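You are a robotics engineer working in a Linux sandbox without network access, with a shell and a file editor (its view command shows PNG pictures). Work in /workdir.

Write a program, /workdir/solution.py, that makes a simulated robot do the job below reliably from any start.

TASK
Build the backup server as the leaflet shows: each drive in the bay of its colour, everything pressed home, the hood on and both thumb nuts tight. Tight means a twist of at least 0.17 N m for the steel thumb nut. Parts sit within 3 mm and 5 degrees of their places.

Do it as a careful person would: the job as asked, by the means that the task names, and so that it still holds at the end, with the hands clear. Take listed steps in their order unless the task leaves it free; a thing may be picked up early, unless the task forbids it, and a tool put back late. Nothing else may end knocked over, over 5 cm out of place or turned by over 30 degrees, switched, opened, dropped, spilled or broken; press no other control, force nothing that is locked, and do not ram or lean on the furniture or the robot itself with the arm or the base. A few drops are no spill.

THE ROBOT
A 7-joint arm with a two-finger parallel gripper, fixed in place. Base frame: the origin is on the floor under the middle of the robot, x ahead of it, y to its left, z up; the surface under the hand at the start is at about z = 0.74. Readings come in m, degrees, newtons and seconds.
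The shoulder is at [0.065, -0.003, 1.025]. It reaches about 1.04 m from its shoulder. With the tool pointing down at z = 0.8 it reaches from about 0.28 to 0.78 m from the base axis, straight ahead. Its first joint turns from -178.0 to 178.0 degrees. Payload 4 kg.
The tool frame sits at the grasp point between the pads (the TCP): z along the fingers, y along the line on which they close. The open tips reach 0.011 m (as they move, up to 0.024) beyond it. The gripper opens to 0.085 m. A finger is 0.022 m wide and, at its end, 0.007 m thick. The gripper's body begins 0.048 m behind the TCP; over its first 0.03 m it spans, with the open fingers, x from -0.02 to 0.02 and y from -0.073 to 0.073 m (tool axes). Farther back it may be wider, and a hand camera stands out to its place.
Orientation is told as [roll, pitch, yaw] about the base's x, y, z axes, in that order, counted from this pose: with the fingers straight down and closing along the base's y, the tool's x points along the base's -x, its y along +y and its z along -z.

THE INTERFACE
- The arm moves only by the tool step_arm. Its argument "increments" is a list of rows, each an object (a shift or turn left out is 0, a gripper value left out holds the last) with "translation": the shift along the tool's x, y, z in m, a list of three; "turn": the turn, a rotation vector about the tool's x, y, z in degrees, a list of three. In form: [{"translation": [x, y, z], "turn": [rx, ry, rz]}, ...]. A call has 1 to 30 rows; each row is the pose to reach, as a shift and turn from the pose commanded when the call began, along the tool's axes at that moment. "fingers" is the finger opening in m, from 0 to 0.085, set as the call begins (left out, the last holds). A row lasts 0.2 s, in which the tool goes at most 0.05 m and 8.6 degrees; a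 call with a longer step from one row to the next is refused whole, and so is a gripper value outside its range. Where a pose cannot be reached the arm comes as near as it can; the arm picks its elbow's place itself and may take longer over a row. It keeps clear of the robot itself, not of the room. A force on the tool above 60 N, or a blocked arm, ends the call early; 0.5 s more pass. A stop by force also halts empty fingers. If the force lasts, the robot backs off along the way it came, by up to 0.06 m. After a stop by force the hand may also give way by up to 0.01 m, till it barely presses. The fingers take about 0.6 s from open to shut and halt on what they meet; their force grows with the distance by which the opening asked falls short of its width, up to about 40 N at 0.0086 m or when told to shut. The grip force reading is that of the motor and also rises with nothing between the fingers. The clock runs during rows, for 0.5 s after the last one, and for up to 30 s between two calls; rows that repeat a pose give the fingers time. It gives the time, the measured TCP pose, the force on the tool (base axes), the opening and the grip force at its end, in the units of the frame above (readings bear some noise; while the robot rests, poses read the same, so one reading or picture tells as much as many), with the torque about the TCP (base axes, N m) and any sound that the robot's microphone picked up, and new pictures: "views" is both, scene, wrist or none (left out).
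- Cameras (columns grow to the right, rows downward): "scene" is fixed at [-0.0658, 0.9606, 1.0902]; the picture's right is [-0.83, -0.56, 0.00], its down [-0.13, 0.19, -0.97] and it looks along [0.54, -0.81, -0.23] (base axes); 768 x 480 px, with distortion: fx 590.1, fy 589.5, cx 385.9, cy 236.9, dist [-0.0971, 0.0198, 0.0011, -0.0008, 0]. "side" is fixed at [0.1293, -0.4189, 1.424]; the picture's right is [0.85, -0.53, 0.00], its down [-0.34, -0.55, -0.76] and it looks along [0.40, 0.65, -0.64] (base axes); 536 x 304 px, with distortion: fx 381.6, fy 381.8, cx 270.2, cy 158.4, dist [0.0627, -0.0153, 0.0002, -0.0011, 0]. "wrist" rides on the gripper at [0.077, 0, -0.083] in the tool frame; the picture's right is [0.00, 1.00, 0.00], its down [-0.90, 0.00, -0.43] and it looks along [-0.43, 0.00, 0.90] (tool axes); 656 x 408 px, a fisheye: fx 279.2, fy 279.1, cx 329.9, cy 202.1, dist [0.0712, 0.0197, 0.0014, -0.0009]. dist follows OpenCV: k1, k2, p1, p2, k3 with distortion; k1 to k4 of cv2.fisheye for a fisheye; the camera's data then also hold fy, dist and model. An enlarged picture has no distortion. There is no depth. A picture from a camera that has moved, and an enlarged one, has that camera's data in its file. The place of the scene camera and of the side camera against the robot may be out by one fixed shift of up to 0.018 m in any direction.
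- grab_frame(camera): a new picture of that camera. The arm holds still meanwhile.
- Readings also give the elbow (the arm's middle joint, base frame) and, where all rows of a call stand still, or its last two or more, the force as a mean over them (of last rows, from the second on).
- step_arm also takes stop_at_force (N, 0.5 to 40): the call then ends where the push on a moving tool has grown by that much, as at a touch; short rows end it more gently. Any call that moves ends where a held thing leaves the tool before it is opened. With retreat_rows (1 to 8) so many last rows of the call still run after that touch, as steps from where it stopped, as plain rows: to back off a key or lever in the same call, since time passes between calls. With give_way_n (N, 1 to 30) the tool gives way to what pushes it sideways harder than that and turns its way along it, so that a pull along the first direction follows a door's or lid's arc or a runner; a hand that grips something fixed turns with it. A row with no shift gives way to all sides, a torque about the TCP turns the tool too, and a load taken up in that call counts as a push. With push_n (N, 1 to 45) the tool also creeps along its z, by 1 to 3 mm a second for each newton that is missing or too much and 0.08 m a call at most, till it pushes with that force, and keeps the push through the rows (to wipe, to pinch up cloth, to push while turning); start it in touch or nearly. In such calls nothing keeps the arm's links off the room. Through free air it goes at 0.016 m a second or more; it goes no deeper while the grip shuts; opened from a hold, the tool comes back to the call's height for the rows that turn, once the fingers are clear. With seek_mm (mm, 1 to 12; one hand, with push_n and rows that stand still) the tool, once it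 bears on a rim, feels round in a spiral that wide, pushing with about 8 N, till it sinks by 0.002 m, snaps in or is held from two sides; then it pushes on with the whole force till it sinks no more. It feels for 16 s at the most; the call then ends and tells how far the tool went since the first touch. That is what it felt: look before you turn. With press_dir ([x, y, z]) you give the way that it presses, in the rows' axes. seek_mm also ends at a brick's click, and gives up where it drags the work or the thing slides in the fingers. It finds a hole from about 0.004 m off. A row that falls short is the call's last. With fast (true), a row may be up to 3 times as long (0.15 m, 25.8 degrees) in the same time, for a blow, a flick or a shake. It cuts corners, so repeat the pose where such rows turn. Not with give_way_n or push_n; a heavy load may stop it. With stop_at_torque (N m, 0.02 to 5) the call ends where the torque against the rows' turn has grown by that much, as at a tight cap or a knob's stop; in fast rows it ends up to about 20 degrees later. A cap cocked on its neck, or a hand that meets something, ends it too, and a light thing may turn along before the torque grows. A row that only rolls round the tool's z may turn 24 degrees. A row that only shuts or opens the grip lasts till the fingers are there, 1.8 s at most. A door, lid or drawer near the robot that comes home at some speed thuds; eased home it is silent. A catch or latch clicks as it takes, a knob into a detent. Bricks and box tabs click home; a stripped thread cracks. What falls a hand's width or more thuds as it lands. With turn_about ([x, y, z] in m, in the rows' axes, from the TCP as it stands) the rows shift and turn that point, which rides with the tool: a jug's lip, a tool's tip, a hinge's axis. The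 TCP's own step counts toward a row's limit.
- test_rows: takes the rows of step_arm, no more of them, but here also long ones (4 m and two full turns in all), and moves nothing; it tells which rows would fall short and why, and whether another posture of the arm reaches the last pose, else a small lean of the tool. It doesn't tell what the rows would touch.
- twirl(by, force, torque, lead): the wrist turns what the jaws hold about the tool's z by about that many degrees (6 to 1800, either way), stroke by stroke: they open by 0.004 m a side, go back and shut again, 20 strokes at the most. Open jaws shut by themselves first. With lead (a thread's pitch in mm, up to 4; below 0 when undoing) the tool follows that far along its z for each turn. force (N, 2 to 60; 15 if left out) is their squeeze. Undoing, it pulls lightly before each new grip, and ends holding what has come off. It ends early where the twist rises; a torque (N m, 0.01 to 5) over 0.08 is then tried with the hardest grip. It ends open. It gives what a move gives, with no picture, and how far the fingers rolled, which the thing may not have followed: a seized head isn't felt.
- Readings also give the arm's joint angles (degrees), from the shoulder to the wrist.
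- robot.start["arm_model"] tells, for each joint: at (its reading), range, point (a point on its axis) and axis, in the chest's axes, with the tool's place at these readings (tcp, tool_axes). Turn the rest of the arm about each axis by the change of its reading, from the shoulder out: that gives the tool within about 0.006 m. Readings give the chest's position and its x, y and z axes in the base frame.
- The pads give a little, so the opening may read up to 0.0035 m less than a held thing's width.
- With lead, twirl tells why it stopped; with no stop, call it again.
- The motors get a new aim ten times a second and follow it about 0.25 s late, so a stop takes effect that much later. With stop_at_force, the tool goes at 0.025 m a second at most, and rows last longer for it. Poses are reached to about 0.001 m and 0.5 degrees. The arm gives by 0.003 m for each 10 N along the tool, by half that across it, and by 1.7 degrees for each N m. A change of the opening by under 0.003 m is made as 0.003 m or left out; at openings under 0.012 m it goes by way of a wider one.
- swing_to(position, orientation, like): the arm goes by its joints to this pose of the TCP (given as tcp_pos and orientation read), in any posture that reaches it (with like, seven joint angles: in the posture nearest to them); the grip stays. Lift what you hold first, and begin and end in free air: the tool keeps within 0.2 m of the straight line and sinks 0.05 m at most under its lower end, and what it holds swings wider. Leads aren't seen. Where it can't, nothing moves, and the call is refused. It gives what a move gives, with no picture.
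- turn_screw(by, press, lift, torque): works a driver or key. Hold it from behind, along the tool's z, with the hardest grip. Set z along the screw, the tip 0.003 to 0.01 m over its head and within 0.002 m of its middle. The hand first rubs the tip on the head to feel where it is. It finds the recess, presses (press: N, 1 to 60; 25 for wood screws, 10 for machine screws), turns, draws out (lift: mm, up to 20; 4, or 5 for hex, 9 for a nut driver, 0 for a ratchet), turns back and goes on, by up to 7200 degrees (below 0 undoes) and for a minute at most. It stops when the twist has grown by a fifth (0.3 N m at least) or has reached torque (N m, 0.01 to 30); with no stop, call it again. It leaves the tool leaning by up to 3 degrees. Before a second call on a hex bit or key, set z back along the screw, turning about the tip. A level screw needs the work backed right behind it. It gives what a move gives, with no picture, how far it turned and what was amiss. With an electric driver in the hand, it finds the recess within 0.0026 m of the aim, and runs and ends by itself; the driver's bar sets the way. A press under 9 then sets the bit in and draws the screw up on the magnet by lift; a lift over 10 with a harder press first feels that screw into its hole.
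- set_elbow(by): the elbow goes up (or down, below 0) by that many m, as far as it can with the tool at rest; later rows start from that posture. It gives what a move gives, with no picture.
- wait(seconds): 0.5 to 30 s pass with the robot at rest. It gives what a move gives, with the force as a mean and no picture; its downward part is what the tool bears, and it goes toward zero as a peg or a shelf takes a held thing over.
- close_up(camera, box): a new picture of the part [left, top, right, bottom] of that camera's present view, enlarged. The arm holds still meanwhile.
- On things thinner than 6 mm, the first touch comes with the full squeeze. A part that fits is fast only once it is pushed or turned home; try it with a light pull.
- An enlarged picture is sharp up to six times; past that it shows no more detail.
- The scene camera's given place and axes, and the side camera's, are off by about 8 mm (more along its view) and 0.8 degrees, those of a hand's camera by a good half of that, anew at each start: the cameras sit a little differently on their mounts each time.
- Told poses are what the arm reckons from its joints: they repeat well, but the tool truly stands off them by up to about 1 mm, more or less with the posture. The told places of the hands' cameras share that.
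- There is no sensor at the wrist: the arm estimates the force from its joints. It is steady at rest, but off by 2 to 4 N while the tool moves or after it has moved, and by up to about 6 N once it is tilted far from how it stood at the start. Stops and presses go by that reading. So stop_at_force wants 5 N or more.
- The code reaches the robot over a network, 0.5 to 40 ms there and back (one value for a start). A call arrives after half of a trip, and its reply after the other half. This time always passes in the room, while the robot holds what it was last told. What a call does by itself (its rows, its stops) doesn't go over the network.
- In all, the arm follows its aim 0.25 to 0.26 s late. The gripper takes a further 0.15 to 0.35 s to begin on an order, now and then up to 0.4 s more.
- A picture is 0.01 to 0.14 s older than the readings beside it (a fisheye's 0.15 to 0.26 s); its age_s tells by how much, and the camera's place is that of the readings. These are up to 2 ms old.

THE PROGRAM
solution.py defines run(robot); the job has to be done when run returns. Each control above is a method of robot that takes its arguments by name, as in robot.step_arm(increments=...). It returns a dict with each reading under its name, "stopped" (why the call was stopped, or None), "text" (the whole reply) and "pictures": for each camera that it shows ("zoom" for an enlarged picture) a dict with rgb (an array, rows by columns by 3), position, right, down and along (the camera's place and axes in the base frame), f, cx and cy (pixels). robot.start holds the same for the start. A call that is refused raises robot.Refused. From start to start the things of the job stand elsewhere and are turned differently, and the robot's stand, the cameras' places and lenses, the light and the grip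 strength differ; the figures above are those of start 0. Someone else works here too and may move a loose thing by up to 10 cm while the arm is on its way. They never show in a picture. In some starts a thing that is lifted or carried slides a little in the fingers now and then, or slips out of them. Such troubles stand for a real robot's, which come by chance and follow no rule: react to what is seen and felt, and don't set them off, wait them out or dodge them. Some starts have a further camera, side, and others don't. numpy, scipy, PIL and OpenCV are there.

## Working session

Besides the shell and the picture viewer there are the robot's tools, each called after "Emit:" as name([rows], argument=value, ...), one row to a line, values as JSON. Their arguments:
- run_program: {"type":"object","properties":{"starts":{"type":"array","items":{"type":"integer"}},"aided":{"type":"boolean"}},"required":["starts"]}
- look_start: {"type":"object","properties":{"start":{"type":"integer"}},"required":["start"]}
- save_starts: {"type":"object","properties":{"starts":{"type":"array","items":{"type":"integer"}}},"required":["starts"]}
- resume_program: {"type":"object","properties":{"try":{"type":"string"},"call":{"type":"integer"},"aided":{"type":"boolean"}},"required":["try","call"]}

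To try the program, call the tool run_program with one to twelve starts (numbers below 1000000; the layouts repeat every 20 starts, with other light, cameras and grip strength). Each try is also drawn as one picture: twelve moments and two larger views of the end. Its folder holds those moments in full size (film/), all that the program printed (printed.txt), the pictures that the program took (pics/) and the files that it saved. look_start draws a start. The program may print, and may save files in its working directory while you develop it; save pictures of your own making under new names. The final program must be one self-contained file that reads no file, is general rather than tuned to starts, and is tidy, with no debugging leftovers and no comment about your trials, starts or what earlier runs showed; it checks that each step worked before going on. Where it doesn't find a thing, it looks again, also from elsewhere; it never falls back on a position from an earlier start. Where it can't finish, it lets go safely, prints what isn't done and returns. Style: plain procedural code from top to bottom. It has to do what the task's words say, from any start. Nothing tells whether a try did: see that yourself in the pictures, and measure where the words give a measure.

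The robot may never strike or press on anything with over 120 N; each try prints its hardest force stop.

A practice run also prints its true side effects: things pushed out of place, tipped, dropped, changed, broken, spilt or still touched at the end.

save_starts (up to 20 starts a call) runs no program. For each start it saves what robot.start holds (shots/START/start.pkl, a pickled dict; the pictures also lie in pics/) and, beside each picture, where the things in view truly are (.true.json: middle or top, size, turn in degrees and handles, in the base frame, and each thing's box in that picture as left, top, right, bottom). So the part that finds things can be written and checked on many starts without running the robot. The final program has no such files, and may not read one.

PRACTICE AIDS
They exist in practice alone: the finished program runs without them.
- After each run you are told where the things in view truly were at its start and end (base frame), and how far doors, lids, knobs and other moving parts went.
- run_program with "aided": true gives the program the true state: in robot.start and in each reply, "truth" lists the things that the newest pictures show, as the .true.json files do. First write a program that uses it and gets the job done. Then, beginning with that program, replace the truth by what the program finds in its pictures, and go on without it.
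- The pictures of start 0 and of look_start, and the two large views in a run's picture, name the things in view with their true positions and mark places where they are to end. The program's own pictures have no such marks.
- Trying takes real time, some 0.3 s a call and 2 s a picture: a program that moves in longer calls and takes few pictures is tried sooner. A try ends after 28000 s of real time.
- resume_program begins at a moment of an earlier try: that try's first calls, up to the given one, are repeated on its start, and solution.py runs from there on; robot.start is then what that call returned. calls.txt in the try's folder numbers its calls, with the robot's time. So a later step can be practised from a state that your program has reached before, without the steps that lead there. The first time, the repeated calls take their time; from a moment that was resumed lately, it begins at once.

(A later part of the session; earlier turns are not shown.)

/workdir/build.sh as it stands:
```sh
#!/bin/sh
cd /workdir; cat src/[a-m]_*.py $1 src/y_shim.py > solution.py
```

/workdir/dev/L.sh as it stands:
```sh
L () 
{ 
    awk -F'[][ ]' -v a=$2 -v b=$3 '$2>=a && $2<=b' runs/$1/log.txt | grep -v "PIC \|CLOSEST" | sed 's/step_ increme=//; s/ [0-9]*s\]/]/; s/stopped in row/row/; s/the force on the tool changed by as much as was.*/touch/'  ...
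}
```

Emit:
run_program(starts=[100,102,104,105,108,109,111,113,114,115])

```text
start 100: the program ran to its end; ended at 1608 s after 544 calls; force stops 0; side effects: none; picture: runs/027_start100/film.png
truly, at the start (base frame, m): cooling fan middle [0.382, 0.218, 0.778], turned -86.0 degrees; dust filter middle [0.4, -0.035, 0.785], turned -90.0 degrees; clear server hood middle [0.53, 0.513, 0.825], turned -90.0 degrees; memory module middle [0.385, 0.45, 0.763], turned -90.0 degrees; memory module middle [0.335, 0.45, 0.763], turned -90.0 degrees; heat sink middle [0.417, 0.537, 0.764], turned -14.0 degrees; boot stick middle [0.4, -0.105, 0.77], turned -90.0 degrees; red disk drive middle [0.545, 0.003, 0.798], turned -90.0 degrees; orange disk drive middle [0.545, -0.138, 0.798], turned -90.0 degrees; yellow disk drive middle [0.545, -0.091, 0.798], turned -90.0 degrees; green disk drive middle [0.545, 0.05, 0.798], turned -90.0 degrees; blue disk drive middle [0.545, -0.044, 0.798], turned -90.0 degrees; steel thumb nut middle [0.394, 0.276, 0.755], turned -66.0 degrees; steel thumb nut middle [0.462, -0.033, 0.755], turned -135.0 degrees; server base middle [0.51, 0.23, 0.823], turned -90.0 degrees; blue work board middle [0.46, 0.23, 0.753], turned -90.0 degrees
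truly, at the end (base frame, m): cooling fan middle [0.528, 0.16, 0.808], turned -90.0 degrees; dust filter middle [0.527, 0.129, 0.816], turned -90.0 degrees; clear server hood middle [0.51, 0.23, 0.839], turned -90.0 degrees; memory module middle [0.452, 0.282, 0.793], turned -90.0 degrees; memory module middle [0.479, 0.282, 0.793], turned -90.0 degrees; heat sink middle [0.465, 0.2, 0.794], turned -90.0 degrees; boot stick middle [0.46, 0.14, 0.8], turned -90.0 degrees; red disk drive middle [0.538, 0.328, 0.828], turned -90.0 degrees; orange disk drive middle [0.538, 0.295, 0.828], turned -90.0 degrees; yellow disk drive middle [0.538, 0.262, 0.828], turned -90.0 degrees; green disk drive middle [0.538, 0.229, 0.828], turned -91.0 degrees; blue disk drive middle [0.538, 0.196, 0.828], turned -90.0 degrees; steel thumb nut middle [0.449, 0.336, 0.896], turned -90.0 degrees; steel thumb nut middle [0.455, 0.052, 0.755], turned -140.0 degrees; blue work board middle [0.46, 0.23, 0.753], turned -90.0 degrees; server base middle [0.51, 0.23, 0.823], turned -90.0 degrees
Not done: far nut.

start 102: the program ran to its end; ended at 1318 s after 405 calls; force stops 0; side effects: none; picture: runs/027_start102/film.png
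truly, at the start (base frame, m): cooling fan middle [0.399, 0.132, 0.778], turned 4.0 degrees; dust filter middle [0.45, 0.015, 0.785], turned -90.0 degrees; clear server hood middle [0.58, 0.563, 0.825], turned -90.0 degrees; memory module middle [0.435, 0.5, 0.763], turned -90.0 degrees; memory module middle [0.385, 0.5, 0.763], turned -90.0 degrees; heat sink middle [0.42, 0.61, 0.764], turned -90.0 degrees; boot stick middle [0.45, -0.055, 0.77], turned -90.0 degrees; red disk drive middle [0.595, 0.053, 0.798], turned -90.0 degrees; orange disk drive middle [0.595, -0.088, 0.798], turned -90.0 degrees; yellow disk drive middle [0.595, -0.041, 0.798], turned -90.0 degrees; green disk drive middle [0.595, 0.1, 0.798], turned -90.0 degrees; blue disk drive middle [0.595, 0.006, 0.798], turned -90.0 degrees; steel thumb nut middle [0.347, 0.368, 0.755], turned 28.0 degrees; steel thumb nut middle [0.515, 0.052, 0.755], turned 37.0 degrees; blue work board middle [0.51, 0.28, 0.753], turned -90.0 degrees; server base middle [0.56, 0.28, 0.823], turned -90.0 degrees
truly, at the end (base frame, m): cooling fan middle [0.578, 0.211, 0.808], turned -90.0 degrees; dust filter middle [0.578, 0.18, 0.816], turned -90.0 degrees; clear server hood middle [0.559, 0.281, 0.839], turned -89.0 degrees; memory module middle [0.501, 0.332, 0.793], turned -89.0 degrees; memory module middle [0.528, 0.332, 0.793], turned -89.0 degrees; heat sink middle [0.514, 0.25, 0.794], turned -90.0 degrees; boot stick middle [0.51, 0.19, 0.8], turned -89.0 degrees; red disk drive middle [0.586, 0.379, 0.828], turned -90.0 degrees; orange disk drive middle [0.586, 0.346, 0.828], turned -89.0 degrees; yellow disk drive middle [0.587, 0.313, 0.828], turned -89.0 degrees; green disk drive middle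 [0.587, 0.28, 0.828], turned -90.0 degrees; blue disk drive middle [0.588, 0.247, 0.828], turned -89.0 degrees; steel thumb nut middle [0.621, 0.175, 0.896], turned 17.0 degrees; steel thumb nut middle [0.497, 0.386, 0.896], turned 11.0 degrees; server base middle [0.559, 0.281, 0.823], turned -89.0 degrees; server leaflet middle [0.825, 0.31, 0.873], turned -103.0 degrees
The server is built.

start 104: the program ran to its end; ended at 1381 s after 445 calls; force stops 0; side effects: none; picture: runs/027_start104/film.png
truly, at the start (base frame, m): cooling fan middle [0.389, 0.172, 0.778], turned 161.0 degrees; dust filter middle [0.45, 0.015, 0.785], turned -90.0 degrees; clear server hood middle [0.58, 0.563, 0.825], turned -90.0 degrees; memory module middle [0.435, 0.5, 0.763], turned -90.0 degrees; memory module middle [0.385, 0.5, 0.763], turned -90.0 degrees; heat sink middle [0.456, 0.603, 0.764], turned -101.0 degrees; boot stick middle [0.45, -0.055, 0.77], turned -90.0 degrees; red disk drive middle [0.595, 0.053, 0.798], turned -90.0 degrees; orange disk drive middle [0.595, -0.088, 0.798], turned -90.0 degrees; yellow disk drive middle [0.595, -0.041, 0.798], turned -90.0 degrees; green disk drive middle [0.595, 0.1, 0.798], turned -90.0 degrees; blue disk drive middle [0.595, 0.006, 0.798], turned -90.0 degrees; steel thumb nut middle [0.332, 0.534, 0.747], turned -25.0 degrees; steel thumb nut middle [0.507, 0.061, 0.755], turned 44.0 degrees; server base middle [0.56, 0.28, 0.823], turned -90.0 degrees; blue work board middle [0.51, 0.28, 0.753], turned -90.0 degrees
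truly, at the end (base frame, m): cooling fan middle [0.578, 0.21, 0.808], turned 89.0 degrees; dust filter middle [0.578, 0.179, 0.815], turned -90.0 degrees; clear server hood middle [0.56, 0.28, 0.839], turned -90.0 degrees; memory module middle [0.502, 0.332, 0.793], turned -89.0 degrees; memory module middle [0.529, 0.332, 0.793], turned -89.0 degrees; heat sink middle [0.515, 0.25, 0.794], turned -90.0 degrees; boot stick middle [0.51, 0.19, 0.8], turned -89.0 degrees; red disk drive middle [0.588, 0.378, 0.828], turned -90.0 degrees; orange disk drive middle [0.588, 0.345, 0.828], turned -90.0 degrees; yellow disk drive middle [0.588, 0.312, 0.828], turned -90.0 degrees; green disk drive middle [0.588, 0.279, 0.828], turned -90.0 degrees; blue disk drive middle [0.588, 0.246, 0.828], turned -90.0 degrees; steel thumb nut middle [0.621, 0.174, 0.896], turned -40.0 degrees; steel thumb nut middle [0.499, 0.386, 0.896], turned 24.0 degrees; server leaflet middle [0.797, 0.264, 0.873], turned -94.0 degrees; server base middle [0.56, 0.28, 0.823], turned -90.0 degrees
The server is built.

start 105: the program ran to its end; ended at 859 s after 393 calls; force stops 0; side effects: none; picture: runs/027_start105/film.png
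truly, at the start (base frame, m): cooling fan middle [0.505, 0.168, 0.778], turned 83.0 degrees; dust filter middle [0.45, 0.065, 0.785], turned -90.0 degrees; clear server hood middle [0.58, 0.613, 0.825], turned -90.0 degrees; memory module middle [0.435, 0.55, 0.763], turned -90.0 degrees; memory module middle [0.385, 0.55, 0.763], turned -90.0 degrees; heat sink middle [0.423, 0.45, 0.764], turned 75.0 degrees; boot stick middle [0.45, -0.005, 0.77], turned -90.0 degrees; red disk drive middle [0.595, 0.103, 0.798], turned -90.0 degrees; orange disk drive middle [0.595, -0.038, 0.798], turned -90.0 degrees; yellow disk drive middle [0.595, 0.009, 0.798], turned -90.0 degrees; green disk drive middle [0.595, 0.15, 0.798], turned -90.0 degrees; blue disk drive middle [0.595, 0.056, 0.798], turned -90.0 degrees; steel thumb nut middle [0.335, 0.277, 0.749], turned 149.0 degrees; steel thumb nut middle [0.411, 0.248, 0.755], turned 38.0 degrees; server base middle [0.56, 0.33, 0.823], turned -90.0 degrees; blue work board middle [0.51, 0.33, 0.753], turned -90.0 degrees
truly, at the end (base frame, m): cooling fan middle [0.578, 0.26, 0.808], turned 90.0 degrees; dust filter middle [0.578, 0.229, 0.816], turned -90.0 degrees; clear server hood middle [0.58, 0.613, 0.825], turned -90.0 degrees; memory module middle [0.529, 0.382, 0.793], turned -89.0 degrees; memory module middle [0.502, 0.382, 0.793], turned -90.0 degrees; heat sink middle [0.515, 0.3, 0.794], turned 90.0 degrees; boot stick middle [0.51, 0.24, 0.8], turned -90.0 degrees; red disk drive middle [0.587, 0.378, 0.856], turned -90.0 degrees; orange disk drive middle [0.595, -0.038, 0.798], turned -90.0 degrees; yellow disk drive middle [0.589, 0.361, 0.829], turned -90.0 degrees; green disk drive middle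 [0.588, 0.329, 0.828], turned -90.0 degrees; blue disk drive middle [0.588, 0.296, 0.828], turned -90.0 degrees; steel thumb nut middle [0.335, 0.277, 0.749], turned 149.0 degrees; steel thumb nut middle [0.411, 0.248, 0.755], turned 38.0 degrees; server base middle [0.56, 0.33, 0.823], turned -90.0 degrees; blue work board middle [0.51, 0.33, 0.753], turned -90.0 degrees
Not done: yellow drive, orange drive, red drive, hood, near nut, far nut.

start 108: the program ran to its end; ended at 1430 s after 455 calls; force stops 0; side effects: none; picture: runs/027_start108/film.png
truly, at the start (base frame, m): cooling fan middle [0.386, 0.182, 0.778], turned -154.0 degrees; dust filter middle [0.45, -0.035, 0.785], turned -90.0 degrees; clear server hood middle [0.58, 0.513, 0.825], turned -90.0 degrees; memory module middle [0.435, 0.45, 0.763], turned -90.0 degrees; memory module middle [0.385, 0.45, 0.763], turned -90.0 degrees; heat sink middle [0.441, 0.521, 0.764], turned 12.0 degrees; boot stick middle [0.45, -0.105, 0.77], turned -90.0 degrees; red disk drive middle [0.595, 0.003, 0.798], turned -90.0 degrees; orange disk drive middle [0.595, -0.138, 0.798], turned -90.0 degrees; yellow disk drive middle [0.595, -0.091, 0.798], turned -90.0 degrees; green disk drive middle [0.595, 0.05, 0.798], turned -90.0 degrees; blue disk drive middle [0.595, -0.044, 0.798], turned -90.0 degrees; steel thumb nut middle [0.358, 0.532, 0.755], turned -109.0 degrees; steel thumb nut middle [0.506, 0.071, 0.755], turned -42.0 degrees
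truly, at the end (base frame, m): cooling fan middle [0.578, 0.16, 0.808], turned -89.0 degrees; dust filter middle [0.578, 0.129, 0.816], turned -90.0 degrees; clear server hood middle [0.56, 0.23, 0.839], turned -90.0 degrees; memory module middle [0.502, 0.282, 0.793], turned -90.0 degrees; memory module middle [0.529, 0.282, 0.793], turned -90.0 degrees; heat sink middle [0.515, 0.2, 0.794], turned 90.0 degrees; boot stick middle [0.51, 0.14, 0.8], turned -90.0 degrees; red disk drive middle [0.588, 0.328, 0.828], turned -90.0 degrees; orange disk drive middle [0.588, 0.295, 0.828], turned -90.0 degrees; yellow disk drive middle [0.588, 0.262, 0.828], turned -90.0 degrees; green disk drive middle [0.588, 0.229, 0.828], turned -90.0 degrees; blue disk drive middle [0.588, 0.196, 0.828], turned -90.0 degrees; steel thumb nut middle [0.621, 0.124, 0.896], turned -113.0 degrees; steel thumb nut middle [0.499, 0.336, 0.896], turned -51.0 degrees; server leaflet middle [0.817, 0.227, 0.873], turned -97.0 degrees; server base middle [0.56, 0.23, 0.823], turned -90.0 degrees
The server is built.

start 109: the program ran to its end; ended at 1669 s after 569 calls; force stops 0; side effects: none; picture: runs/027_start109/film.png
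truly, at the start (base frame, m): cooling fan middle [0.583, 0.172, 0.778], turned -163.0 degrees; dust filter middle [0.6, 0.015, 0.785], turned -90.0 degrees; clear server hood middle [0.74, 0.61, 0.825], turned -175.0 degrees; memory module middle [0.585, 0.5, 0.763], turned -90.0 degrees; memory module middle [0.535, 0.5, 0.763], turned -90.0 degrees; heat sink middle [0.57, 0.61, 0.764], turned -90.0 degrees; boot stick middle [0.6, -0.055, 0.77], turned -90.0 degrees; red disk drive middle [0.745, 0.053, 0.798], turned -90.0 degrees; orange disk drive middle [0.745, -0.088, 0.798], turned -90.0 degrees; yellow disk drive middle [0.745, -0.041, 0.798], turned -90.0 degrees; green disk drive middle [0.745, 0.1, 0.798], turned -90.0 degrees; blue disk drive middle [0.745, 0.006, 0.798], turned -90.0 degrees; steel thumb nut middle [0.52, 0.292, 0.755], turned 51.0 degrees; steel thumb nut middle [0.65, 0.051, 0.755], turned -36.0 degrees
truly, at the end (base frame, m): cooling fan middle [0.728, 0.211, 0.811], turned -90.0 degrees; dust filter middle [0.728, 0.179, 0.816], turned -89.0 degrees; clear server hood middle [0.71, 0.28, 0.839], turned -90.0 degrees; memory module middle [0.679, 0.332, 0.793], turned -90.0 degrees; memory module middle [0.652, 0.332, 0.793], turned -90.0 degrees; heat sink middle [0.665, 0.25, 0.794], turned -90.0 degrees; boot stick middle [0.66, 0.19, 0.8], turned -91.0 degrees; red disk drive middle [0.738, 0.378, 0.828], turned -90.0 degrees; orange disk drive middle [0.738, 0.345, 0.828], turned -90.0 degrees; yellow disk drive middle [0.738, 0.312, 0.828], turned -90.0 degrees; green disk drive middle [0.738, 0.279, 0.828], turned -90.0 degrees; blue disk drive middle [0.738, 0.246, 0.828], turned -90.0 degrees; steel thumb nut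 middle [0.771, 0.174, 0.896], turned 38.0 degrees; steel thumb nut middle [0.649, 0.386, 0.896], turned 51.0 degrees; server base middle [0.71, 0.28, 0.823], turned -90.0 degrees; server leaflet middle [0.972, 0.243, 0.873], turned -89.0 degrees
The server is built.

start 111: the program ran to its end; ended at 1482 s after 565 calls; force stops 0; side effects: none; picture: runs/027_start111/film.png
truly, at the start (base frame, m): cooling fan middle [0.55, -0.07, 0.778], turned -90.0 degrees; dust filter middle [0.55, -0.135, 0.785], turned -90.0 degrees; clear server hood middle [0.68, 0.413, 0.825], turned -90.0 degrees; memory module middle [0.535, 0.35, 0.763], turned -90.0 degrees; memory module middle [0.485, 0.35, 0.763], turned -90.0 degrees; heat sink middle [0.519, 0.427, 0.764], turned 113.0 degrees; boot stick middle [0.55, -0.205, 0.77], turned -90.0 degrees; red disk drive middle [0.695, -0.097, 0.798], turned -90.0 degrees; orange disk drive middle [0.695, -0.238, 0.798], turned -90.0 degrees; yellow disk drive middle [0.695, -0.191, 0.798], turned -90.0 degrees; green disk drive middle [0.695, -0.05, 0.798], turned -90.0 degrees; blue disk drive middle [0.695, -0.144, 0.798], turned -90.0 degrees; steel thumb nut middle [0.43, 0.208, 0.751], turned 100.0 degrees; steel thumb nut middle [0.522, 0.061, 0.755], turned 89.0 degrees; blue work board middle [0.61, 0.13, 0.753], turned -90.0 degrees; server base middle [0.66, 0.13, 0.823], turned -90.0 degrees
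truly, at the end (base frame, m): cooling fan middle [0.678, 0.06, 0.808], turned -90.0 degrees; dust filter middle [0.678, 0.029, 0.816], turned -90.0 degrees; clear server hood middle [0.66, 0.13, 0.839], turned -90.0 degrees; memory module middle [0.602, 0.182, 0.793], turned -90.0 degrees; memory module middle [0.629, 0.182, 0.793], turned -89.0 degrees; heat sink middle [0.615, 0.1, 0.794], turned 90.0 degrees; boot stick middle [0.61, 0.04, 0.8], turned -89.0 degrees; red disk drive middle [0.688, 0.228, 0.828], turned -90.0 degrees; orange disk drive middle [0.688, 0.195, 0.828], turned -90.0 degrees; yellow disk drive middle [0.688, 0.162, 0.828], turned -90.0 degrees; green disk drive middle [0.688, 0.129, 0.828], turned -90.0 degrees; blue disk drive middle [0.688, 0.096, 0.828], turned -90.0 degrees; steel thumb nut middle [0.432, 0.198, 0.751], turned 160.0 degrees; steel thumb nut middle [0.599, 0.236, 0.896], turned 45.0 degrees; blue work board middle [0.61, 0.13, 0.753], turned -90.0 degrees; server base middle [0.66, 0.13, 0.823], turned -90.0 degrees
Not done: far nut.

start 113: the program ran to its end; ended at 1337 s after 419 calls; force stops 0; side effects: none; picture: runs/027_start113/film.png
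truly, at the start (base frame, m): cooling fan middle [0.41, 0.206, 0.778], turned -61.0 degrees; dust filter middle [0.45, -0.035, 0.785], turned -90.0 degrees; clear server hood middle [0.58, 0.513, 0.825], turned -90.0 degrees; memory module middle [0.435, 0.45, 0.763], turned -90.0 degrees; memory module middle [0.385, 0.45, 0.763], turned -90.0 degrees; heat sink middle [0.405, 0.328, 0.764], turned -135.0 degrees; boot stick middle [0.45, -0.105, 0.77], turned -90.0 degrees; red disk drive middle [0.595, 0.003, 0.798], turned -90.0 degrees; orange disk drive middle [0.595, -0.138, 0.798], turned -90.0 degrees; yellow disk drive middle [0.595, -0.091, 0.798], turned -90.0 degrees; green disk drive middle [0.595, 0.05, 0.798], turned -90.0 degrees; blue disk drive middle [0.595, -0.044, 0.798], turned -90.0 degrees; steel thumb nut middle [0.335, 0.219, 0.749], turned 135.0 degrees; steel thumb nut middle [0.394, 0.081, 0.755], turned 8.0 degrees; server base middle [0.56, 0.23, 0.823], turned -90.0 degrees; blue work board middle [0.51, 0.23, 0.753], turned -90.0 degrees
truly, at the end (base frame, m): cooling fan middle [0.578, 0.16, 0.808], turned -90.0 degrees; dust filter middle [0.578, 0.129, 0.816], turned -90.0 degrees; clear server hood middle [0.56, 0.23, 0.839], turned -90.0 degrees; memory module middle [0.502, 0.282, 0.793], turned -90.0 degrees; memory module middle [0.529, 0.282, 0.793], turned -90.0 degrees; heat sink middle [0.515, 0.2, 0.794], turned -90.0 degrees; boot stick middle [0.51, 0.14, 0.8], turned -90.0 degrees; red disk drive middle [0.588, 0.328, 0.828], turned -90.0 degrees; orange disk drive middle [0.588, 0.295, 0.828], turned -91.0 degrees; yellow disk drive middle [0.588, 0.262, 0.828], turned -90.0 degrees; green disk drive middle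 [0.588, 0.229, 0.828], turned -90.0 degrees; blue disk drive middle [0.588, 0.196, 0.828], turned -90.0 degrees; steel thumb nut middle [0.621, 0.124, 0.896], turned 104.0 degrees; steel thumb nut middle [0.499, 0.336, 0.896], turned -25.0 degrees; server leaflet middle [0.812, 0.159, 0.873], turned -82.0 degrees; server base middle [0.56, 0.23, 0.823], turned -90.0 degrees
The server is built.

start 114: the program ran to its end; ended at 1522 s after 492 calls; force stops 0; side effects: none; picture: runs/027_start114/film.png
truly, at the start (base frame, m): cooling fan middle [0.529, 0.001, 0.778], turned 94.0 degrees; dust filter middle [0.55, -0.035, 0.785], turned -90.0 degrees; clear server hood middle [0.68, 0.513, 0.825], turned -90.0 degrees; memory module middle [0.535, 0.45, 0.763], turned -90.0 degrees; memory module middle [0.485, 0.45, 0.763], turned -90.0 degrees; heat sink middle [0.538, 0.538, 0.764], turned 37.0 degrees; boot stick middle [0.55, -0.105, 0.77], turned -90.0 degrees; red disk drive middle [0.695, 0.003, 0.798], turned -90.0 degrees; orange disk drive middle [0.695, -0.138, 0.798], turned -90.0 degrees; yellow disk drive middle [0.695, -0.091, 0.798], turned -90.0 degrees; green disk drive middle [0.695, 0.05, 0.798], turned -90.0 degrees; blue disk drive middle [0.695, -0.044, 0.798], turned -90.0 degrees; steel thumb nut middle [0.465, 0.341, 0.755], turned -151.0 degrees; steel thumb nut middle [0.491, 0.138, 0.755], turned 82.0 degrees; blue work board middle [0.61, 0.23, 0.753], turned -90.0 degrees; server base middle [0.66, 0.23, 0.823], turned -90.0 degrees
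truly, at the end (base frame, m): cooling fan middle [0.678, 0.16, 0.808], turned 90.0 degrees; dust filter middle [0.679, 0.129, 0.816], turned -89.0 degrees; clear server hood middle [0.66, 0.23, 0.839], turned -90.0 degrees; memory module middle [0.602, 0.282, 0.793], turned -90.0 degrees; memory module middle [0.629, 0.282, 0.793], turned -89.0 degrees; heat sink middle [0.615, 0.2, 0.794], turned 90.0 degrees; boot stick middle [0.61, 0.14, 0.8], turned -90.0 degrees; red disk drive middle [0.688, 0.328, 0.828], turned -90.0 degrees; orange disk drive middle [0.688, 0.295, 0.828], turned -90.0 degrees; yellow disk drive middle [0.688, 0.262, 0.828], turned -90.0 degrees; green disk drive middle [0.688, 0.229, 0.828], turned -90.0 degrees; blue disk drive middle [0.688, 0.196, 0.828], turned -90.0 degrees; steel thumb nut middle [0.599, 0.336, 0.896], turned -166.0 degrees; steel thumb nut middle [0.721, 0.124, 0.896], turned 74.0 degrees; server base middle [0.66, 0.23, 0.823], turned -90.0 degrees; server leaflet middle [0.916, 0.184, 0.873], turned -99.0 degrees
The server is built.

start 115: the program ran to its end; ended at 1341 s after 423 calls; force stops 0; side effects: none; picture: runs/027_start115/film.png
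truly, at the start (base frame, m): cooling fan middle [0.5, -0.07, 0.778], turned -90.0 degrees; dust filter middle [0.5, -0.135, 0.785], turned -90.0 degrees; clear server hood middle [0.63, 0.413, 0.825], turned -90.0 degrees; memory module middle [0.485, 0.35, 0.763], turned -90.0 degrees; memory module middle [0.435, 0.35, 0.763], turned -90.0 degrees; heat sink middle [0.511, 0.462, 0.764], turned 46.0 degrees; boot stick middle [0.5, -0.205, 0.77], turned -90.0 degrees; red disk drive middle [0.645, -0.097, 0.798], turned -90.0 degrees; orange disk drive middle [0.645, -0.238, 0.798], turned -90.0 degrees; yellow disk drive middle [0.645, -0.191, 0.798], turned -90.0 degrees; green disk drive middle [0.645, -0.05, 0.798], turned -90.0 degrees; blue disk drive middle [0.645, -0.144, 0.798], turned -90.0 degrees; steel thumb nut middle [0.402, 0.227, 0.755], turned 38.0 degrees; steel thumb nut middle [0.475, 0.007, 0.755], turned -31.0 degrees
truly, at the end (base frame, m): cooling fan middle [0.628, 0.06, 0.808], turned -90.0 degrees; dust filter middle [0.627, 0.029, 0.816], turned -90.0 degrees; clear server hood middle [0.61, 0.13, 0.839], turned -90.0 degrees; memory module middle [0.552, 0.182, 0.793], turned -89.0 degrees; memory module middle [0.579, 0.182, 0.793], turned -90.0 degrees; heat sink middle [0.565, 0.1, 0.794], turned 90.0 degrees; boot stick middle [0.56, 0.04, 0.8], turned -90.0 degrees; red disk drive middle [0.638, 0.228, 0.828], turned -90.0 degrees; orange disk drive middle [0.638, 0.195, 0.828], turned -90.0 degrees; yellow disk drive middle [0.638, 0.162, 0.828], turned -90.0 degrees; green disk drive middle [0.638, 0.129, 0.828], turned -90.0 degrees; blue disk drive middle [0.638, 0.096, 0.828], turned -90.0 degrees; steel thumb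 nut middle [0.671, 0.024, 0.896], turned 26.0 degrees; steel thumb nut middle [0.549, 0.236, 0.896], turned -45.0 degrees; server leaflet middle [0.859, 0.116, 0.873], turned -84.0 degrees; server base middle [0.61, 0.13, 0.823], turned -90.0 degrees
The server is built.
```

```bash
cd /workdir; ls runs/027_start100 | head; ls runs/027_start100/pics | tail -3; sed -n '385,400p' runs/027_start100/calls.txt | cut -c1-220; wc -l runs/027_start100/calls.txt; cat runs/027_start100/pics/$(ls runs/027_start100/pics | grep json | tail -1) | head -c 600
```

```text
calls.txt
film
film.png
pics
printed.txt
solution.py
589_zoom.png
593_zoom.json
593_zoom.png
385 1095.3 s step_arm
386 1099.2 s step_arm
387 1099.2 s close_up
388 1104.8 s step_arm
389 1104.8 s close_up
390 1109.1 s step_arm
391 1109.1 s close_up
392 1113.0 s step_arm
393 1113.0 s close_up
394 1118.6 s step_arm
395 1122.4 s step_arm
396 1129.1 s step_arm
397 1129.1 s close_up
398 1134.0 s step_arm
399 1134.0 s close_up
400 1139.4 s step_arm
544 runs/027_start100/calls.txt
{"position": [0.2974, 0.0089, 0.8854], "right": [0.0086, 0.9559, -0.2935], "down": [0.8089, 0.1659, 0.564], "along": [0.5879, -0.2424, -0.7719], "f": 1436.7, "cx": 338.1, "cy": 355.4, "age_s": 0.232}
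```

View /workdir/runs/027_start105/film.png

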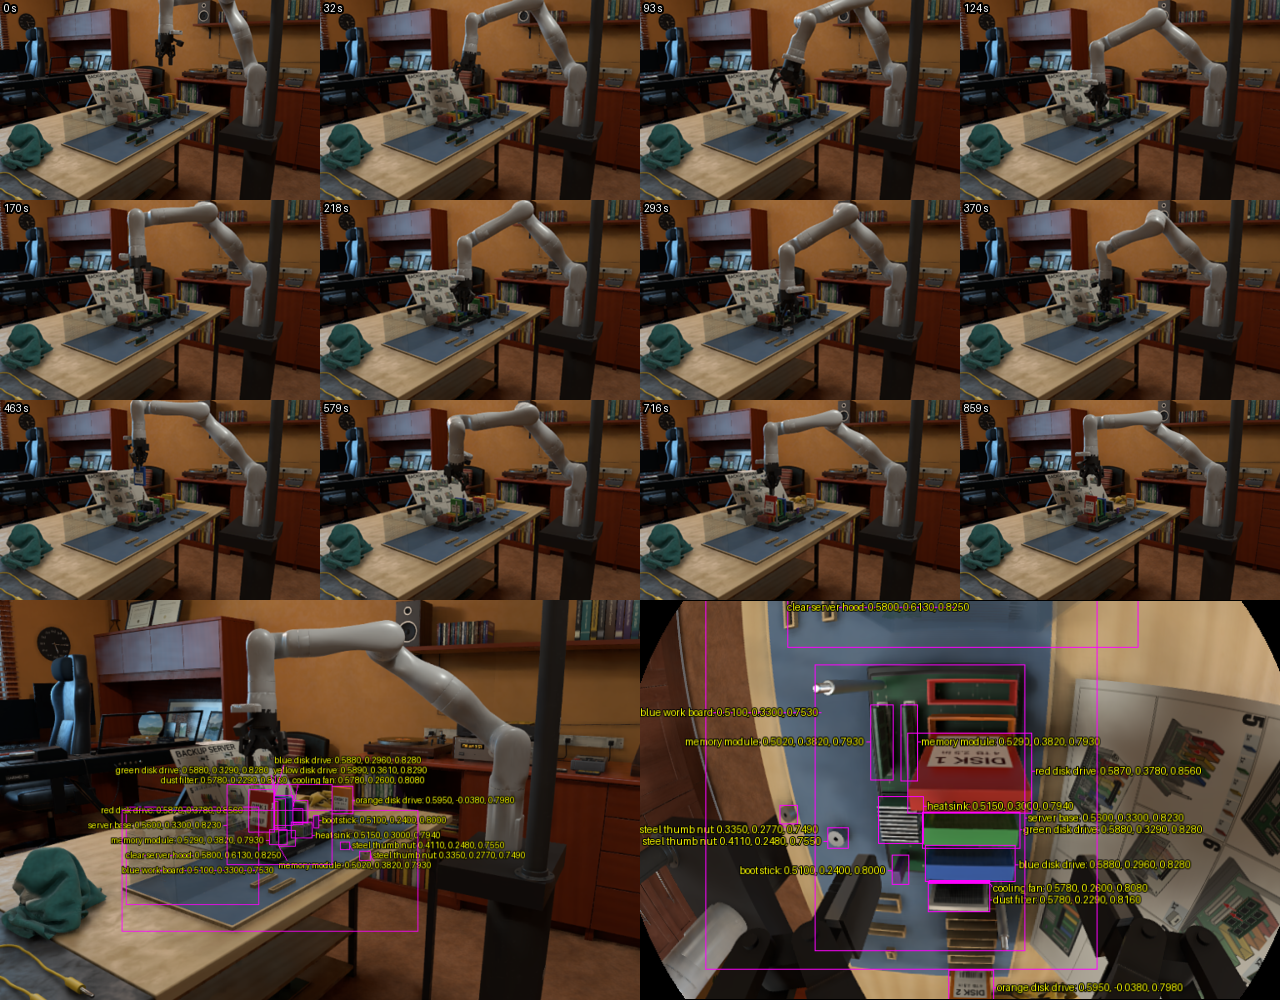

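```bash
cd /workdir; cp solution.py sol_027.py; ./build.sh; tail -2 solution.py
```

```text
        _save()
    log('END')
```

Emit:
run_program(starts=[100,105,109,111], aided=true)

```text
start 100: the program ran to its end; ended at 1380 s after 428 calls; force stops 0; side effects: none; picture: runs/028_start100/film.png
truly, at the start (base frame, m): cooling fan middle [0.382, 0.218, 0.778], turned -86.0 degrees; dust filter middle [0.4, -0.035, 0.785], turned -90.0 degrees; clear server hood middle [0.53, 0.513, 0.825], turned -90.0 degrees; memory module middle [0.385, 0.45, 0.763], turned -90.0 degrees; memory module middle [0.335, 0.45, 0.763], turned -90.0 degrees; heat sink middle [0.417, 0.537, 0.764], turned -14.0 degrees; boot stick middle [0.4, -0.105, 0.77], turned -90.0 degrees; red disk drive middle [0.545, 0.003, 0.798], turned -90.0 degrees; orange disk drive middle [0.545, -0.138, 0.798], turned -90.0 degrees; yellow disk drive middle [0.545, -0.091, 0.798], turned -90.0 degrees; green disk drive middle [0.545, 0.05, 0.798], turned -90.0 degrees; blue disk drive middle [0.545, -0.044, 0.798], turned -90.0 degrees; steel thumb nut middle [0.394, 0.276, 0.755], turned -66.0 degrees; steel thumb nut middle [0.462, -0.033, 0.755], turned -135.0 degrees; server base middle [0.51, 0.23, 0.823], turned -90.0 degrees; blue work board middle [0.46, 0.23, 0.753], turned -90.0 degrees
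truly, at the end (base frame, m): cooling fan middle [0.528, 0.16, 0.808], turned -91.0 degrees; dust filter middle [0.528, 0.129, 0.815], turned -90.0 degrees; clear server hood middle [0.51, 0.23, 0.839], turned -90.0 degrees; memory module middle [0.452, 0.282, 0.793], turned -90.0 degrees; memory module middle [0.479, 0.282, 0.793], turned -90.0 degrees; heat sink middle [0.465, 0.2, 0.794], turned -90.0 degrees; boot stick middle [0.46, 0.14, 0.8], turned -90.0 degrees; red disk drive middle [0.538, 0.328, 0.828], turned -90.0 degrees; orange disk drive middle [0.538, 0.295, 0.828], turned -90.0 degrees; yellow disk drive middle [0.538, 0.262, 0.828], turned -91.0 degrees; green disk drive middle [0.538, 0.229, 0.828], turned -90.0 degrees; blue disk drive middle [0.538, 0.196, 0.828], turned -90.0 degrees; steel thumb nut middle [0.449, 0.336, 0.896], turned -92.0 degrees; steel thumb nut middle [0.571, 0.124, 0.896], turned -170.0 degrees; server leaflet middle [0.744, 0.197, 0.873], turned -93.0 degrees; server base middle [0.51, 0.23, 0.823], turned -90.0 degrees
The server is built.

start 105: the program ran to its end; ended at 1695 s after 598 calls; force stops 0; side effects: none; picture: runs/028_start105/film.png
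truly, at the start (base frame, m): cooling fan middle [0.505, 0.168, 0.778], turned 83.0 degrees; dust filter middle [0.45, 0.065, 0.785], turned -90.0 degrees; clear server hood middle [0.58, 0.613, 0.825], turned -90.0 degrees; memory module middle [0.435, 0.55, 0.763], turned -90.0 degrees; memory module middle [0.385, 0.55, 0.763], turned -90.0 degrees; heat sink middle [0.423, 0.45, 0.764], turned 75.0 degrees; boot stick middle [0.45, -0.005, 0.77], turned -90.0 degrees; red disk drive middle [0.595, 0.103, 0.798], turned -90.0 degrees; orange disk drive middle [0.595, -0.038, 0.798], turned -90.0 degrees; yellow disk drive middle [0.595, 0.009, 0.798], turned -90.0 degrees; green disk drive middle [0.595, 0.15, 0.798], turned -90.0 degrees; blue disk drive middle [0.595, 0.056, 0.798], turned -90.0 degrees; steel thumb nut middle [0.335, 0.277, 0.749], turned 149.0 degrees; steel thumb nut middle [0.411, 0.248, 0.755], turned 38.0 degrees; server base middle [0.56, 0.33, 0.823], turned -90.0 degrees; blue work board middle [0.51, 0.33, 0.753], turned -90.0 degrees
truly, at the end (base frame, m): cooling fan middle [0.576, 0.261, 0.808], turned 91.0 degrees; dust filter middle [0.576, 0.23, 0.816], turned -91.0 degrees; clear server hood middle [0.558, 0.331, 0.839], turned -91.0 degrees; memory module middle [0.501, 0.383, 0.793], turned -91.0 degrees; memory module middle [0.528, 0.383, 0.793], turned -90.0 degrees; heat sink middle [0.513, 0.301, 0.794], turned 90.0 degrees; boot stick middle [0.508, 0.241, 0.8], turned -90.0 degrees; red disk drive middle [0.587, 0.428, 0.828], turned -90.0 degrees; orange disk drive middle [0.587, 0.395, 0.828], turned -90.0 degrees; yellow disk drive middle [0.587, 0.362, 0.828], turned -90.0 degrees; green disk drive middle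 [0.586, 0.329, 0.828], turned -90.0 degrees; blue disk drive middle [0.586, 0.296, 0.828], turned -91.0 degrees; steel thumb nut middle [0.046, 0.173, 0.057], turned -140.0 degrees; steel thumb nut middle [0.498, 0.437, 0.896], turned 8.0 degrees; blue work board middle [0.508, 0.331, 0.753], turned -90.0 degrees; server base middle [0.558, 0.331, 0.823], turned -90.0 degrees
Not done: far nut.

start 109: the program ran to its end; ended at 1487 s after 501 calls; force stops 0; side effects: none; picture: runs/028_start109/film.png
truly, at the start (base frame, m): cooling fan middle [0.583, 0.172, 0.778], turned -163.0 degrees; dust filter middle [0.6, 0.015, 0.785], turned -90.0 degrees; clear server hood middle [0.74, 0.61, 0.825], turned -175.0 degrees; memory module middle [0.585, 0.5, 0.763], turned -90.0 degrees; memory module middle [0.535, 0.5, 0.763], turned -90.0 degrees; heat sink middle [0.57, 0.61, 0.764], turned -90.0 degrees; boot stick middle [0.6, -0.055, 0.77], turned -90.0 degrees; red disk drive middle [0.745, 0.053, 0.798], turned -90.0 degrees; orange disk drive middle [0.745, -0.088, 0.798], turned -90.0 degrees; yellow disk drive middle [0.745, -0.041, 0.798], turned -90.0 degrees; green disk drive middle [0.745, 0.1, 0.798], turned -90.0 degrees; blue disk drive middle [0.745, 0.006, 0.798], turned -90.0 degrees; steel thumb nut middle [0.52, 0.292, 0.755], turned 51.0 degrees; steel thumb nut middle [0.65, 0.051, 0.755], turned -36.0 degrees
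truly, at the end (base frame, m): cooling fan middle [0.728, 0.21, 0.808], turned -90.0 degrees; dust filter middle [0.728, 0.179, 0.816], turned -90.0 degrees; clear server hood middle [0.71, 0.28, 0.839], turned -90.0 degrees; memory module middle [0.679, 0.332, 0.793], turned -90.0 degrees; memory module middle [0.652, 0.332, 0.793], turned -89.0 degrees; heat sink middle [0.665, 0.25, 0.794], turned -90.0 degrees; boot stick middle [0.66, 0.19, 0.8], turned -90.0 degrees; red disk drive middle [0.738, 0.378, 0.828], turned -90.0 degrees; orange disk drive middle [0.738, 0.345, 0.828], turned -90.0 degrees; yellow disk drive middle [0.738, 0.312, 0.828], turned -91.0 degrees; green disk drive middle [0.738, 0.279, 0.828], turned -90.0 degrees; blue disk drive middle [0.738, 0.246, 0.828], turned -90.0 degrees; steel thumb nut middle [0.771, 0.174, 0.896], turned 37.0 degrees; steel thumb nut middle [0.649, 0.386, 0.896], turned -111.0 degrees; server base middle [0.71, 0.28, 0.823], turned -90.0 degrees; server leaflet middle [0.972, 0.243, 0.873], turned -89.0 degrees
The server is built.

start 111: the program ran to its end; ended at 1452 s after 489 calls; force stops 0; side effects: none; picture: runs/028_start111/film.png
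truly, at the start (base frame, m): cooling fan middle [0.55, -0.07, 0.778], turned -90.0 degrees; dust filter middle [0.55, -0.135, 0.785], turned -90.0 degrees; clear server hood middle [0.68, 0.413, 0.825], turned -90.0 degrees; memory module middle [0.535, 0.35, 0.763], turned -90.0 degrees; memory module middle [0.485, 0.35, 0.763], turned -90.0 degrees; heat sink middle [0.519, 0.427, 0.764], turned 113.0 degrees; boot stick middle [0.55, -0.205, 0.77], turned -90.0 degrees; red disk drive middle [0.695, -0.097, 0.798], turned -90.0 degrees; orange disk drive middle [0.695, -0.238, 0.798], turned -90.0 degrees; yellow disk drive middle [0.695, -0.191, 0.798], turned -90.0 degrees; green disk drive middle [0.695, -0.05, 0.798], turned -90.0 degrees; blue disk drive middle [0.695, -0.144, 0.798], turned -90.0 degrees; steel thumb nut middle [0.43, 0.208, 0.751], turned 100.0 degrees; steel thumb nut middle [0.522, 0.061, 0.755], turned 89.0 degrees; blue work board middle [0.61, 0.13, 0.753], turned -90.0 degrees; server base middle [0.66, 0.13, 0.823], turned -90.0 degrees
truly, at the end (base frame, m): cooling fan middle [0.678, 0.06, 0.808], turned -90.0 degrees; dust filter middle [0.677, 0.029, 0.816], turned -90.0 degrees; clear server hood middle [0.66, 0.13, 0.839], turned -90.0 degrees; memory module middle [0.602, 0.182, 0.793], turned -90.0 degrees; memory module middle [0.629, 0.182, 0.793], turned -90.0 degrees; heat sink middle [0.615, 0.1, 0.794], turned 90.0 degrees; boot stick middle [0.61, 0.04, 0.8], turned -90.0 degrees; red disk drive middle [0.688, 0.228, 0.828], turned -90.0 degrees; orange disk drive middle [0.688, 0.195, 0.828], turned -90.0 degrees; yellow disk drive middle [0.688, 0.162, 0.828], turned -91.0 degrees; green disk drive middle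 [0.688, 0.129, 0.828], turned -90.0 degrees; blue disk drive middle [0.688, 0.096, 0.828], turned -90.0 degrees; steel thumb nut middle [0.721, 0.024, 0.896], turned 77.0 degrees; steel thumb nut middle [0.599, 0.236, 0.896], turned 46.0 degrees; server base middle [0.66, 0.13, 0.823], turned -90.0 degrees; blue work board middle [0.61, 0.13, 0.753], turned -90.0 degrees
The server is built.
```

```bash
cd /workdir; python dev/sum.py runs/028_start*
```

```text
## runs/028_start100
  heat sin: R1./1 P40via R.96/1 P40 I* h-0.1
## runs/028_start105
  heat sin: R.93/1 P40 !still !pick@118 R.92/1 P40 SLIP@129 !pick@131 R.97/1 P40 I* h-0.3
  near nut: R.95/2 P23 I h6.6 !T h-0.8 T h-1.1
  far nut: R.90/1(15/15) P23 SLIP@414 !bring@414 R.36/259 S R.68/424 R.57/420 R.52/414 R.40/314 R.78/400 noplan P15via !pick@475 R.71/395 R.89/404 noplan P15via !still !pick@487 R.78/399 noplan P15via !still !pick@495 R.73/403 P23via !still !pick@503 R.97/396 P23via !still !pick@511 R.86/395 P23via !still !pick@519 R.81/405 noplan P23via !still !pick@527 R.80/398 P23via !still !pick@535 R.69/402 R.68/400 R.92/399 noplan P23via 
## runs/028_start109
  near mem: R1./1 P4 I* R1./1(0/1)
  green dr: R1./0 P15 FORCE@232 I* h0.2
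  yellow d: R1./1 P15 FORCE@257 I* h-0.5
  orange d: R1./0 P15 FORCE@282 I* h0.6
  red driv: R1./1 P15 FORCE@307 I* h-0.8
## runs/028_start111
  near mem: R1./2 P4 I* h3.2[1,0,4|0/3] press* h-0.7
  far nut: S R.78/1(90/90) P23 !pick@410 R.46/7(112/91) S R.75/2(91/91) P15via R.72/2(90/90) P23 I h6.4 T h0.7
```

```bash
cd /workdir; . dev/L.sh; L 028_start105 404 416 240; L 028_start105 440 512 240 | grep "RECOG\|PLAN\|TAKE\|STILL\|PICK" | head -20; for r in 025_start81 025_start86 024_start73; do grep -A14 "RECOGNISE.*nut.*tilt 1[0-9]/1[0-9]" runs/$r/log.txt | grep "RECOG\|PLAN\|fingers=0.0 \|stop_at=20" | cut -c1-200; done
```

```text
[405]    20 fingers=0.085 t1141 [347.5 241.6 969.7] [-10.1, -13.7, -148.1] F [-1.4, 0.7, -1.1] w85.2 J [27, 23, -6, 94, -8, 76, 0]  
[406] RECOGNISE far nut 0.90 [335.3 277.3 749.3] y4.1 t[ -0.3 -14.7] ERR [0.3 0.3 0.3] dyaw -55.9 tilt 15/15 
[406] PLAN far nut ('cost 0.9', '[330.3 279.6 772.3] y-116.8 t[ -6.6 -11.6]', 'w 23 open 37', 'twist 0', 'None') 2s
[407]    2 fingers=0.0374 t1146 [347.6 241.6 969.8] [-10.1, -13.6, -148.1] F [-1.4, 0.6, -1.0] w37.6 J [27, 23, -6, 94, -8, 76, 0]  
[408]    10 t1148 [322.  283.9 969.4] [13.1, -0.5, -116.7] F [-0.1, -1.3, -1.5] w37.6 J [48, 15, -12, 106, 19, 60, -6]  
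[409]    5 stop_at=12.0 t1156 [323.2 282.2 809.2] [13.5, -0.8, -116.7] F [-1.5, -1.2, -2.0] w37.6 J [53, 32, -6, 118, 31, 33, -22]  
[410] STILL_THERE far nut True ERR [0.3 0.3 0.3] dyaw -55.9 tilt 15/15 
[411]    3 stop_at=9.0 t1158 [330.2 279.7 772.5] [13.5, -0.7, -116.7] F [-1.1, 0.3, -1.3] w37.6 J [55, 37, -2, 120, 34, 27, -25]  
[412]    2 fingers=0.0 t1159 [329.9 279.6 771.6] [13.5, -0.7, -117.2] F [-0.8, 0.3, -0.2] w24.0 J [55, 37, -2, 120, 34, 27, -25]  
[413]    4 stop_at=20.0 t1161 [330.2 279.6 802.5] [13.5, -0.7, -117.2] F [-0.4, 0.5, -2.6] w24.0 J [53, 33, -5, 118, 32, 32, -22]  
[413] PICK_UP far nut ok 
[414]    14 t1162 [329.9 279.5 909. ] [13.5, -0.5, -117.2] F [-0.3, 0.5, -2.7] w0.0 J [48, 20, -11, 112, 23, 50, -11] row 4: the held thing left the tool; the commanded pose is  
[414] BRING_OVER_SEAT far nut FAILED ERR [ -0.1   0.5 137.6] dyaw -56.3 tilt 15/15 
[415]    2 fingers=0.006 t1164 [330.4 279.7 909.3] [13.5, -0.6, -117.2] F [-0.1, 0.7, -3.4] w6.0 J [48, 21, -11, 112, 23, 50, -11]  ['heard: thud']
[416]    4 stop_at=12.0 t1166 [321.2 283.8 947.7] [13.5, -0.6, -117.2] F [-1.7, -1.0, -1.4] w6.0 J [48, 17, -13, 108, 21, 57, -9]  
[442] TAKE_STOCK far nu:None stands 10 (5s)
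[446] RECOGNISE far nut 0.68 [708.4  98.5 747.1] y-1.7 t[ -1.  -73.8] ERR [ 209.4 -337.5 -148.9] dyaw 80.3 tilt 74/0 (3s)
[450] RECOGNISE far nut 0.57 [697.3  92.6 758. ] y-8.2 t[ -2.1 -88. ] ERR [ 198.3 -343.4 -138. ] dyaw 73.8 tilt 88/0 (3s)
[454] RECOGNISE far nut 0.52 [697.   99.8 757.3] y-14.5 t[  0.8 -88.3] ERR [ 198.  -336.2 -138.7] dyaw 67.5 tilt 88/0 
[458] RECOGNISE far nut 0.40 [670.2 205.1 770.1] y-12.5 t[-0.8 70.6] ERR [ 171.2 -230.9 -125.9] dyaw 69.5 tilt 71/0 (3s)
[466] RECOGNISE far nut 0.78 [441.9  65.6 755.8] y-10.3 t[90.6 -5.4] ERR [ -57.1 -370.4 -140.2] dyaw 71.7 tilt 91/0 (4s)
[466] PLAN far nut None 1s
[466] PLAN far nut ('cost 0.3', '[445.1  65.1 782.1] y176.6 t[1.2 6.8]', 'w 15 open 29', 'twist 30', '[424.7 195.6 761.1] y131.6 t[-59.8  67.3]') 4s
[470] STILL_THERE far nut True ERR [ -57.1 -370.4 -140.2] dyaw 71.7 tilt 91/0 
[475] PICK_UP far nut FAILED 
[479] RECOGNISE far nut 0.71 [440.9  69.2 764.6] y171.2 t[70.1  1.5] ERR [ -57.1 -367.8 -131.4] dyaw -86.8 tilt 110/0 (4s)
[483] RECOGNISE far nut 0.89 [435.2  64.3 752.7] y-163.6 t[-88.5   1.9] ERR [ -62.8 -372.7 -143.3] dyaw -81.6 tilt 89/0 
[483] PLAN far nut None 1s
[483] PLAN far nut ('cost 0.2', '[436.4  63.6 779.5] y178.8 t[1.5 2.5]', 'w 15 open 29', 'twist 0', '[424.7 195.6 761.1] y-91.0 t[ -1.6 -90. ]') 3s
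[487] STILL_THERE far nut False ERR [ -62.8 -372.7 -143.3] dyaw -81.6 tilt 89/0 
[487] PICK_UP far nut FAILED 
[491] RECOGNISE far nut 0.78 [444.9  67.9 752.8] y-163.3 t[98.  -1.6] ERR [ -53.1 -369.1 -143.2] dyaw -81.3 tilt 98/0 
[491] PLAN far nut None 1s
[491] PLAN far nut ('cost 0.4', '[443.6  64.1 779.4] y178.9 t[ 8.  -2.8]', 'w 15 open 29', 'twist 0', '[424.7 195.6 761.1] y-47.2 t[-61.1  66. ]') 4s
[495] STILL_THERE far nut False ERR [ -53.1 -369.1 -143.2] dyaw -81.3 tilt 98/0 
[433 1782s] RECOGNISE far nut 0.93 [384.5 109.2 749.1] y-8.7 t[ -0.5 -13.5] ERR [0.5 0.2 0.1] dyaw -58.7 tilt 13/13 
[433 1783s] PLAN far nut ('cost 1.2', '[383.3 107.4 774.5] y156.9 t[5.5 0.3]', 'w 23 open 37', 'twist 30', 'None') 1s
[439 1797s]    step_ increme=2 fingers=0.0 t1214 [383.5 108.  775.1] [-4.9, -2.8, 157.0] F [-0.3, 0.8, 1.9] w22.4 J [13, 33, 0, 127, -16, 20, -21]  
[440 1799s]    step_ increme=4 stop_at=20.0 t1216 [383.8 107.7 805.3] [-4.9, -2.7, 157.1] F [0.6, 0.5, -0.6] w22.4 J [14, 28, 2, 126, -15, 26, -23]  
[424 1780s] RECOGNISE far nut 0.93 [384.5 186.3 748.9] y1.6 t[ -0.9 -13.7] ERR [ 0.5 -0.7 -0.1] dyaw -63.4 tilt 14/14 
[424 1781s] PLAN far nut ('cost 0.8', '[380.5 188.5 772.2] y-134.0 t[-6.  -8.9]', 'w 23 open 37', 'twist 0', 'None') 1s
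[430 1794s]    step_ increme=2 fingers=0.0 t1216 [380.8 188.6 772.6] [10.6, 1.9, -134.1] F [-2.8, 2.4, -0.2] w22.4 J [36, 35, -3, 124, 35, 21, -26]  
[431 1797s]    step_ increme=4 stop_at=20.0 t1218 [380.9 188.9 802.4] [10.6, 1.9, -134.1] F [-1.1, -0.2, -2.2] w22.4 J [34, 31, -7, 123, 32, 27, -23]  
[394 1640s] RECOGNISE far nut 0.95 [334.7 219.2 748.8] y15.8 t[ -0.3 -13.7] ERR [ 0.7  0.2 -0.2] dyaw -29.2 tilt 14/14 
[394 1642s] PLAN far nut ('cost 0.8', '[330.7 221.1 772. ] y-134.8 t[-5.3 -8.8]', 'w 23 open 37', 'twist 30', 'None') 2s
[400 1654s]    step_ increme=2 fingers=0.0 t1122 [330.3 220.8 772. ] [9.8, 2.6, -134.9] F [0.2, -1.1, 0.3] w24.1 J [46, 34, -3, 128, 36, 20, -37]  
[401 1656s]    step_ increme=4 stop_at=20.0 t1124 [330.7 221.2 802.2] [9.8, 2.7, -134.9] F [1.2, -1.3, -1.6] w24.1 J [42, 29, -7, 126, 32, 26, -33]  
```

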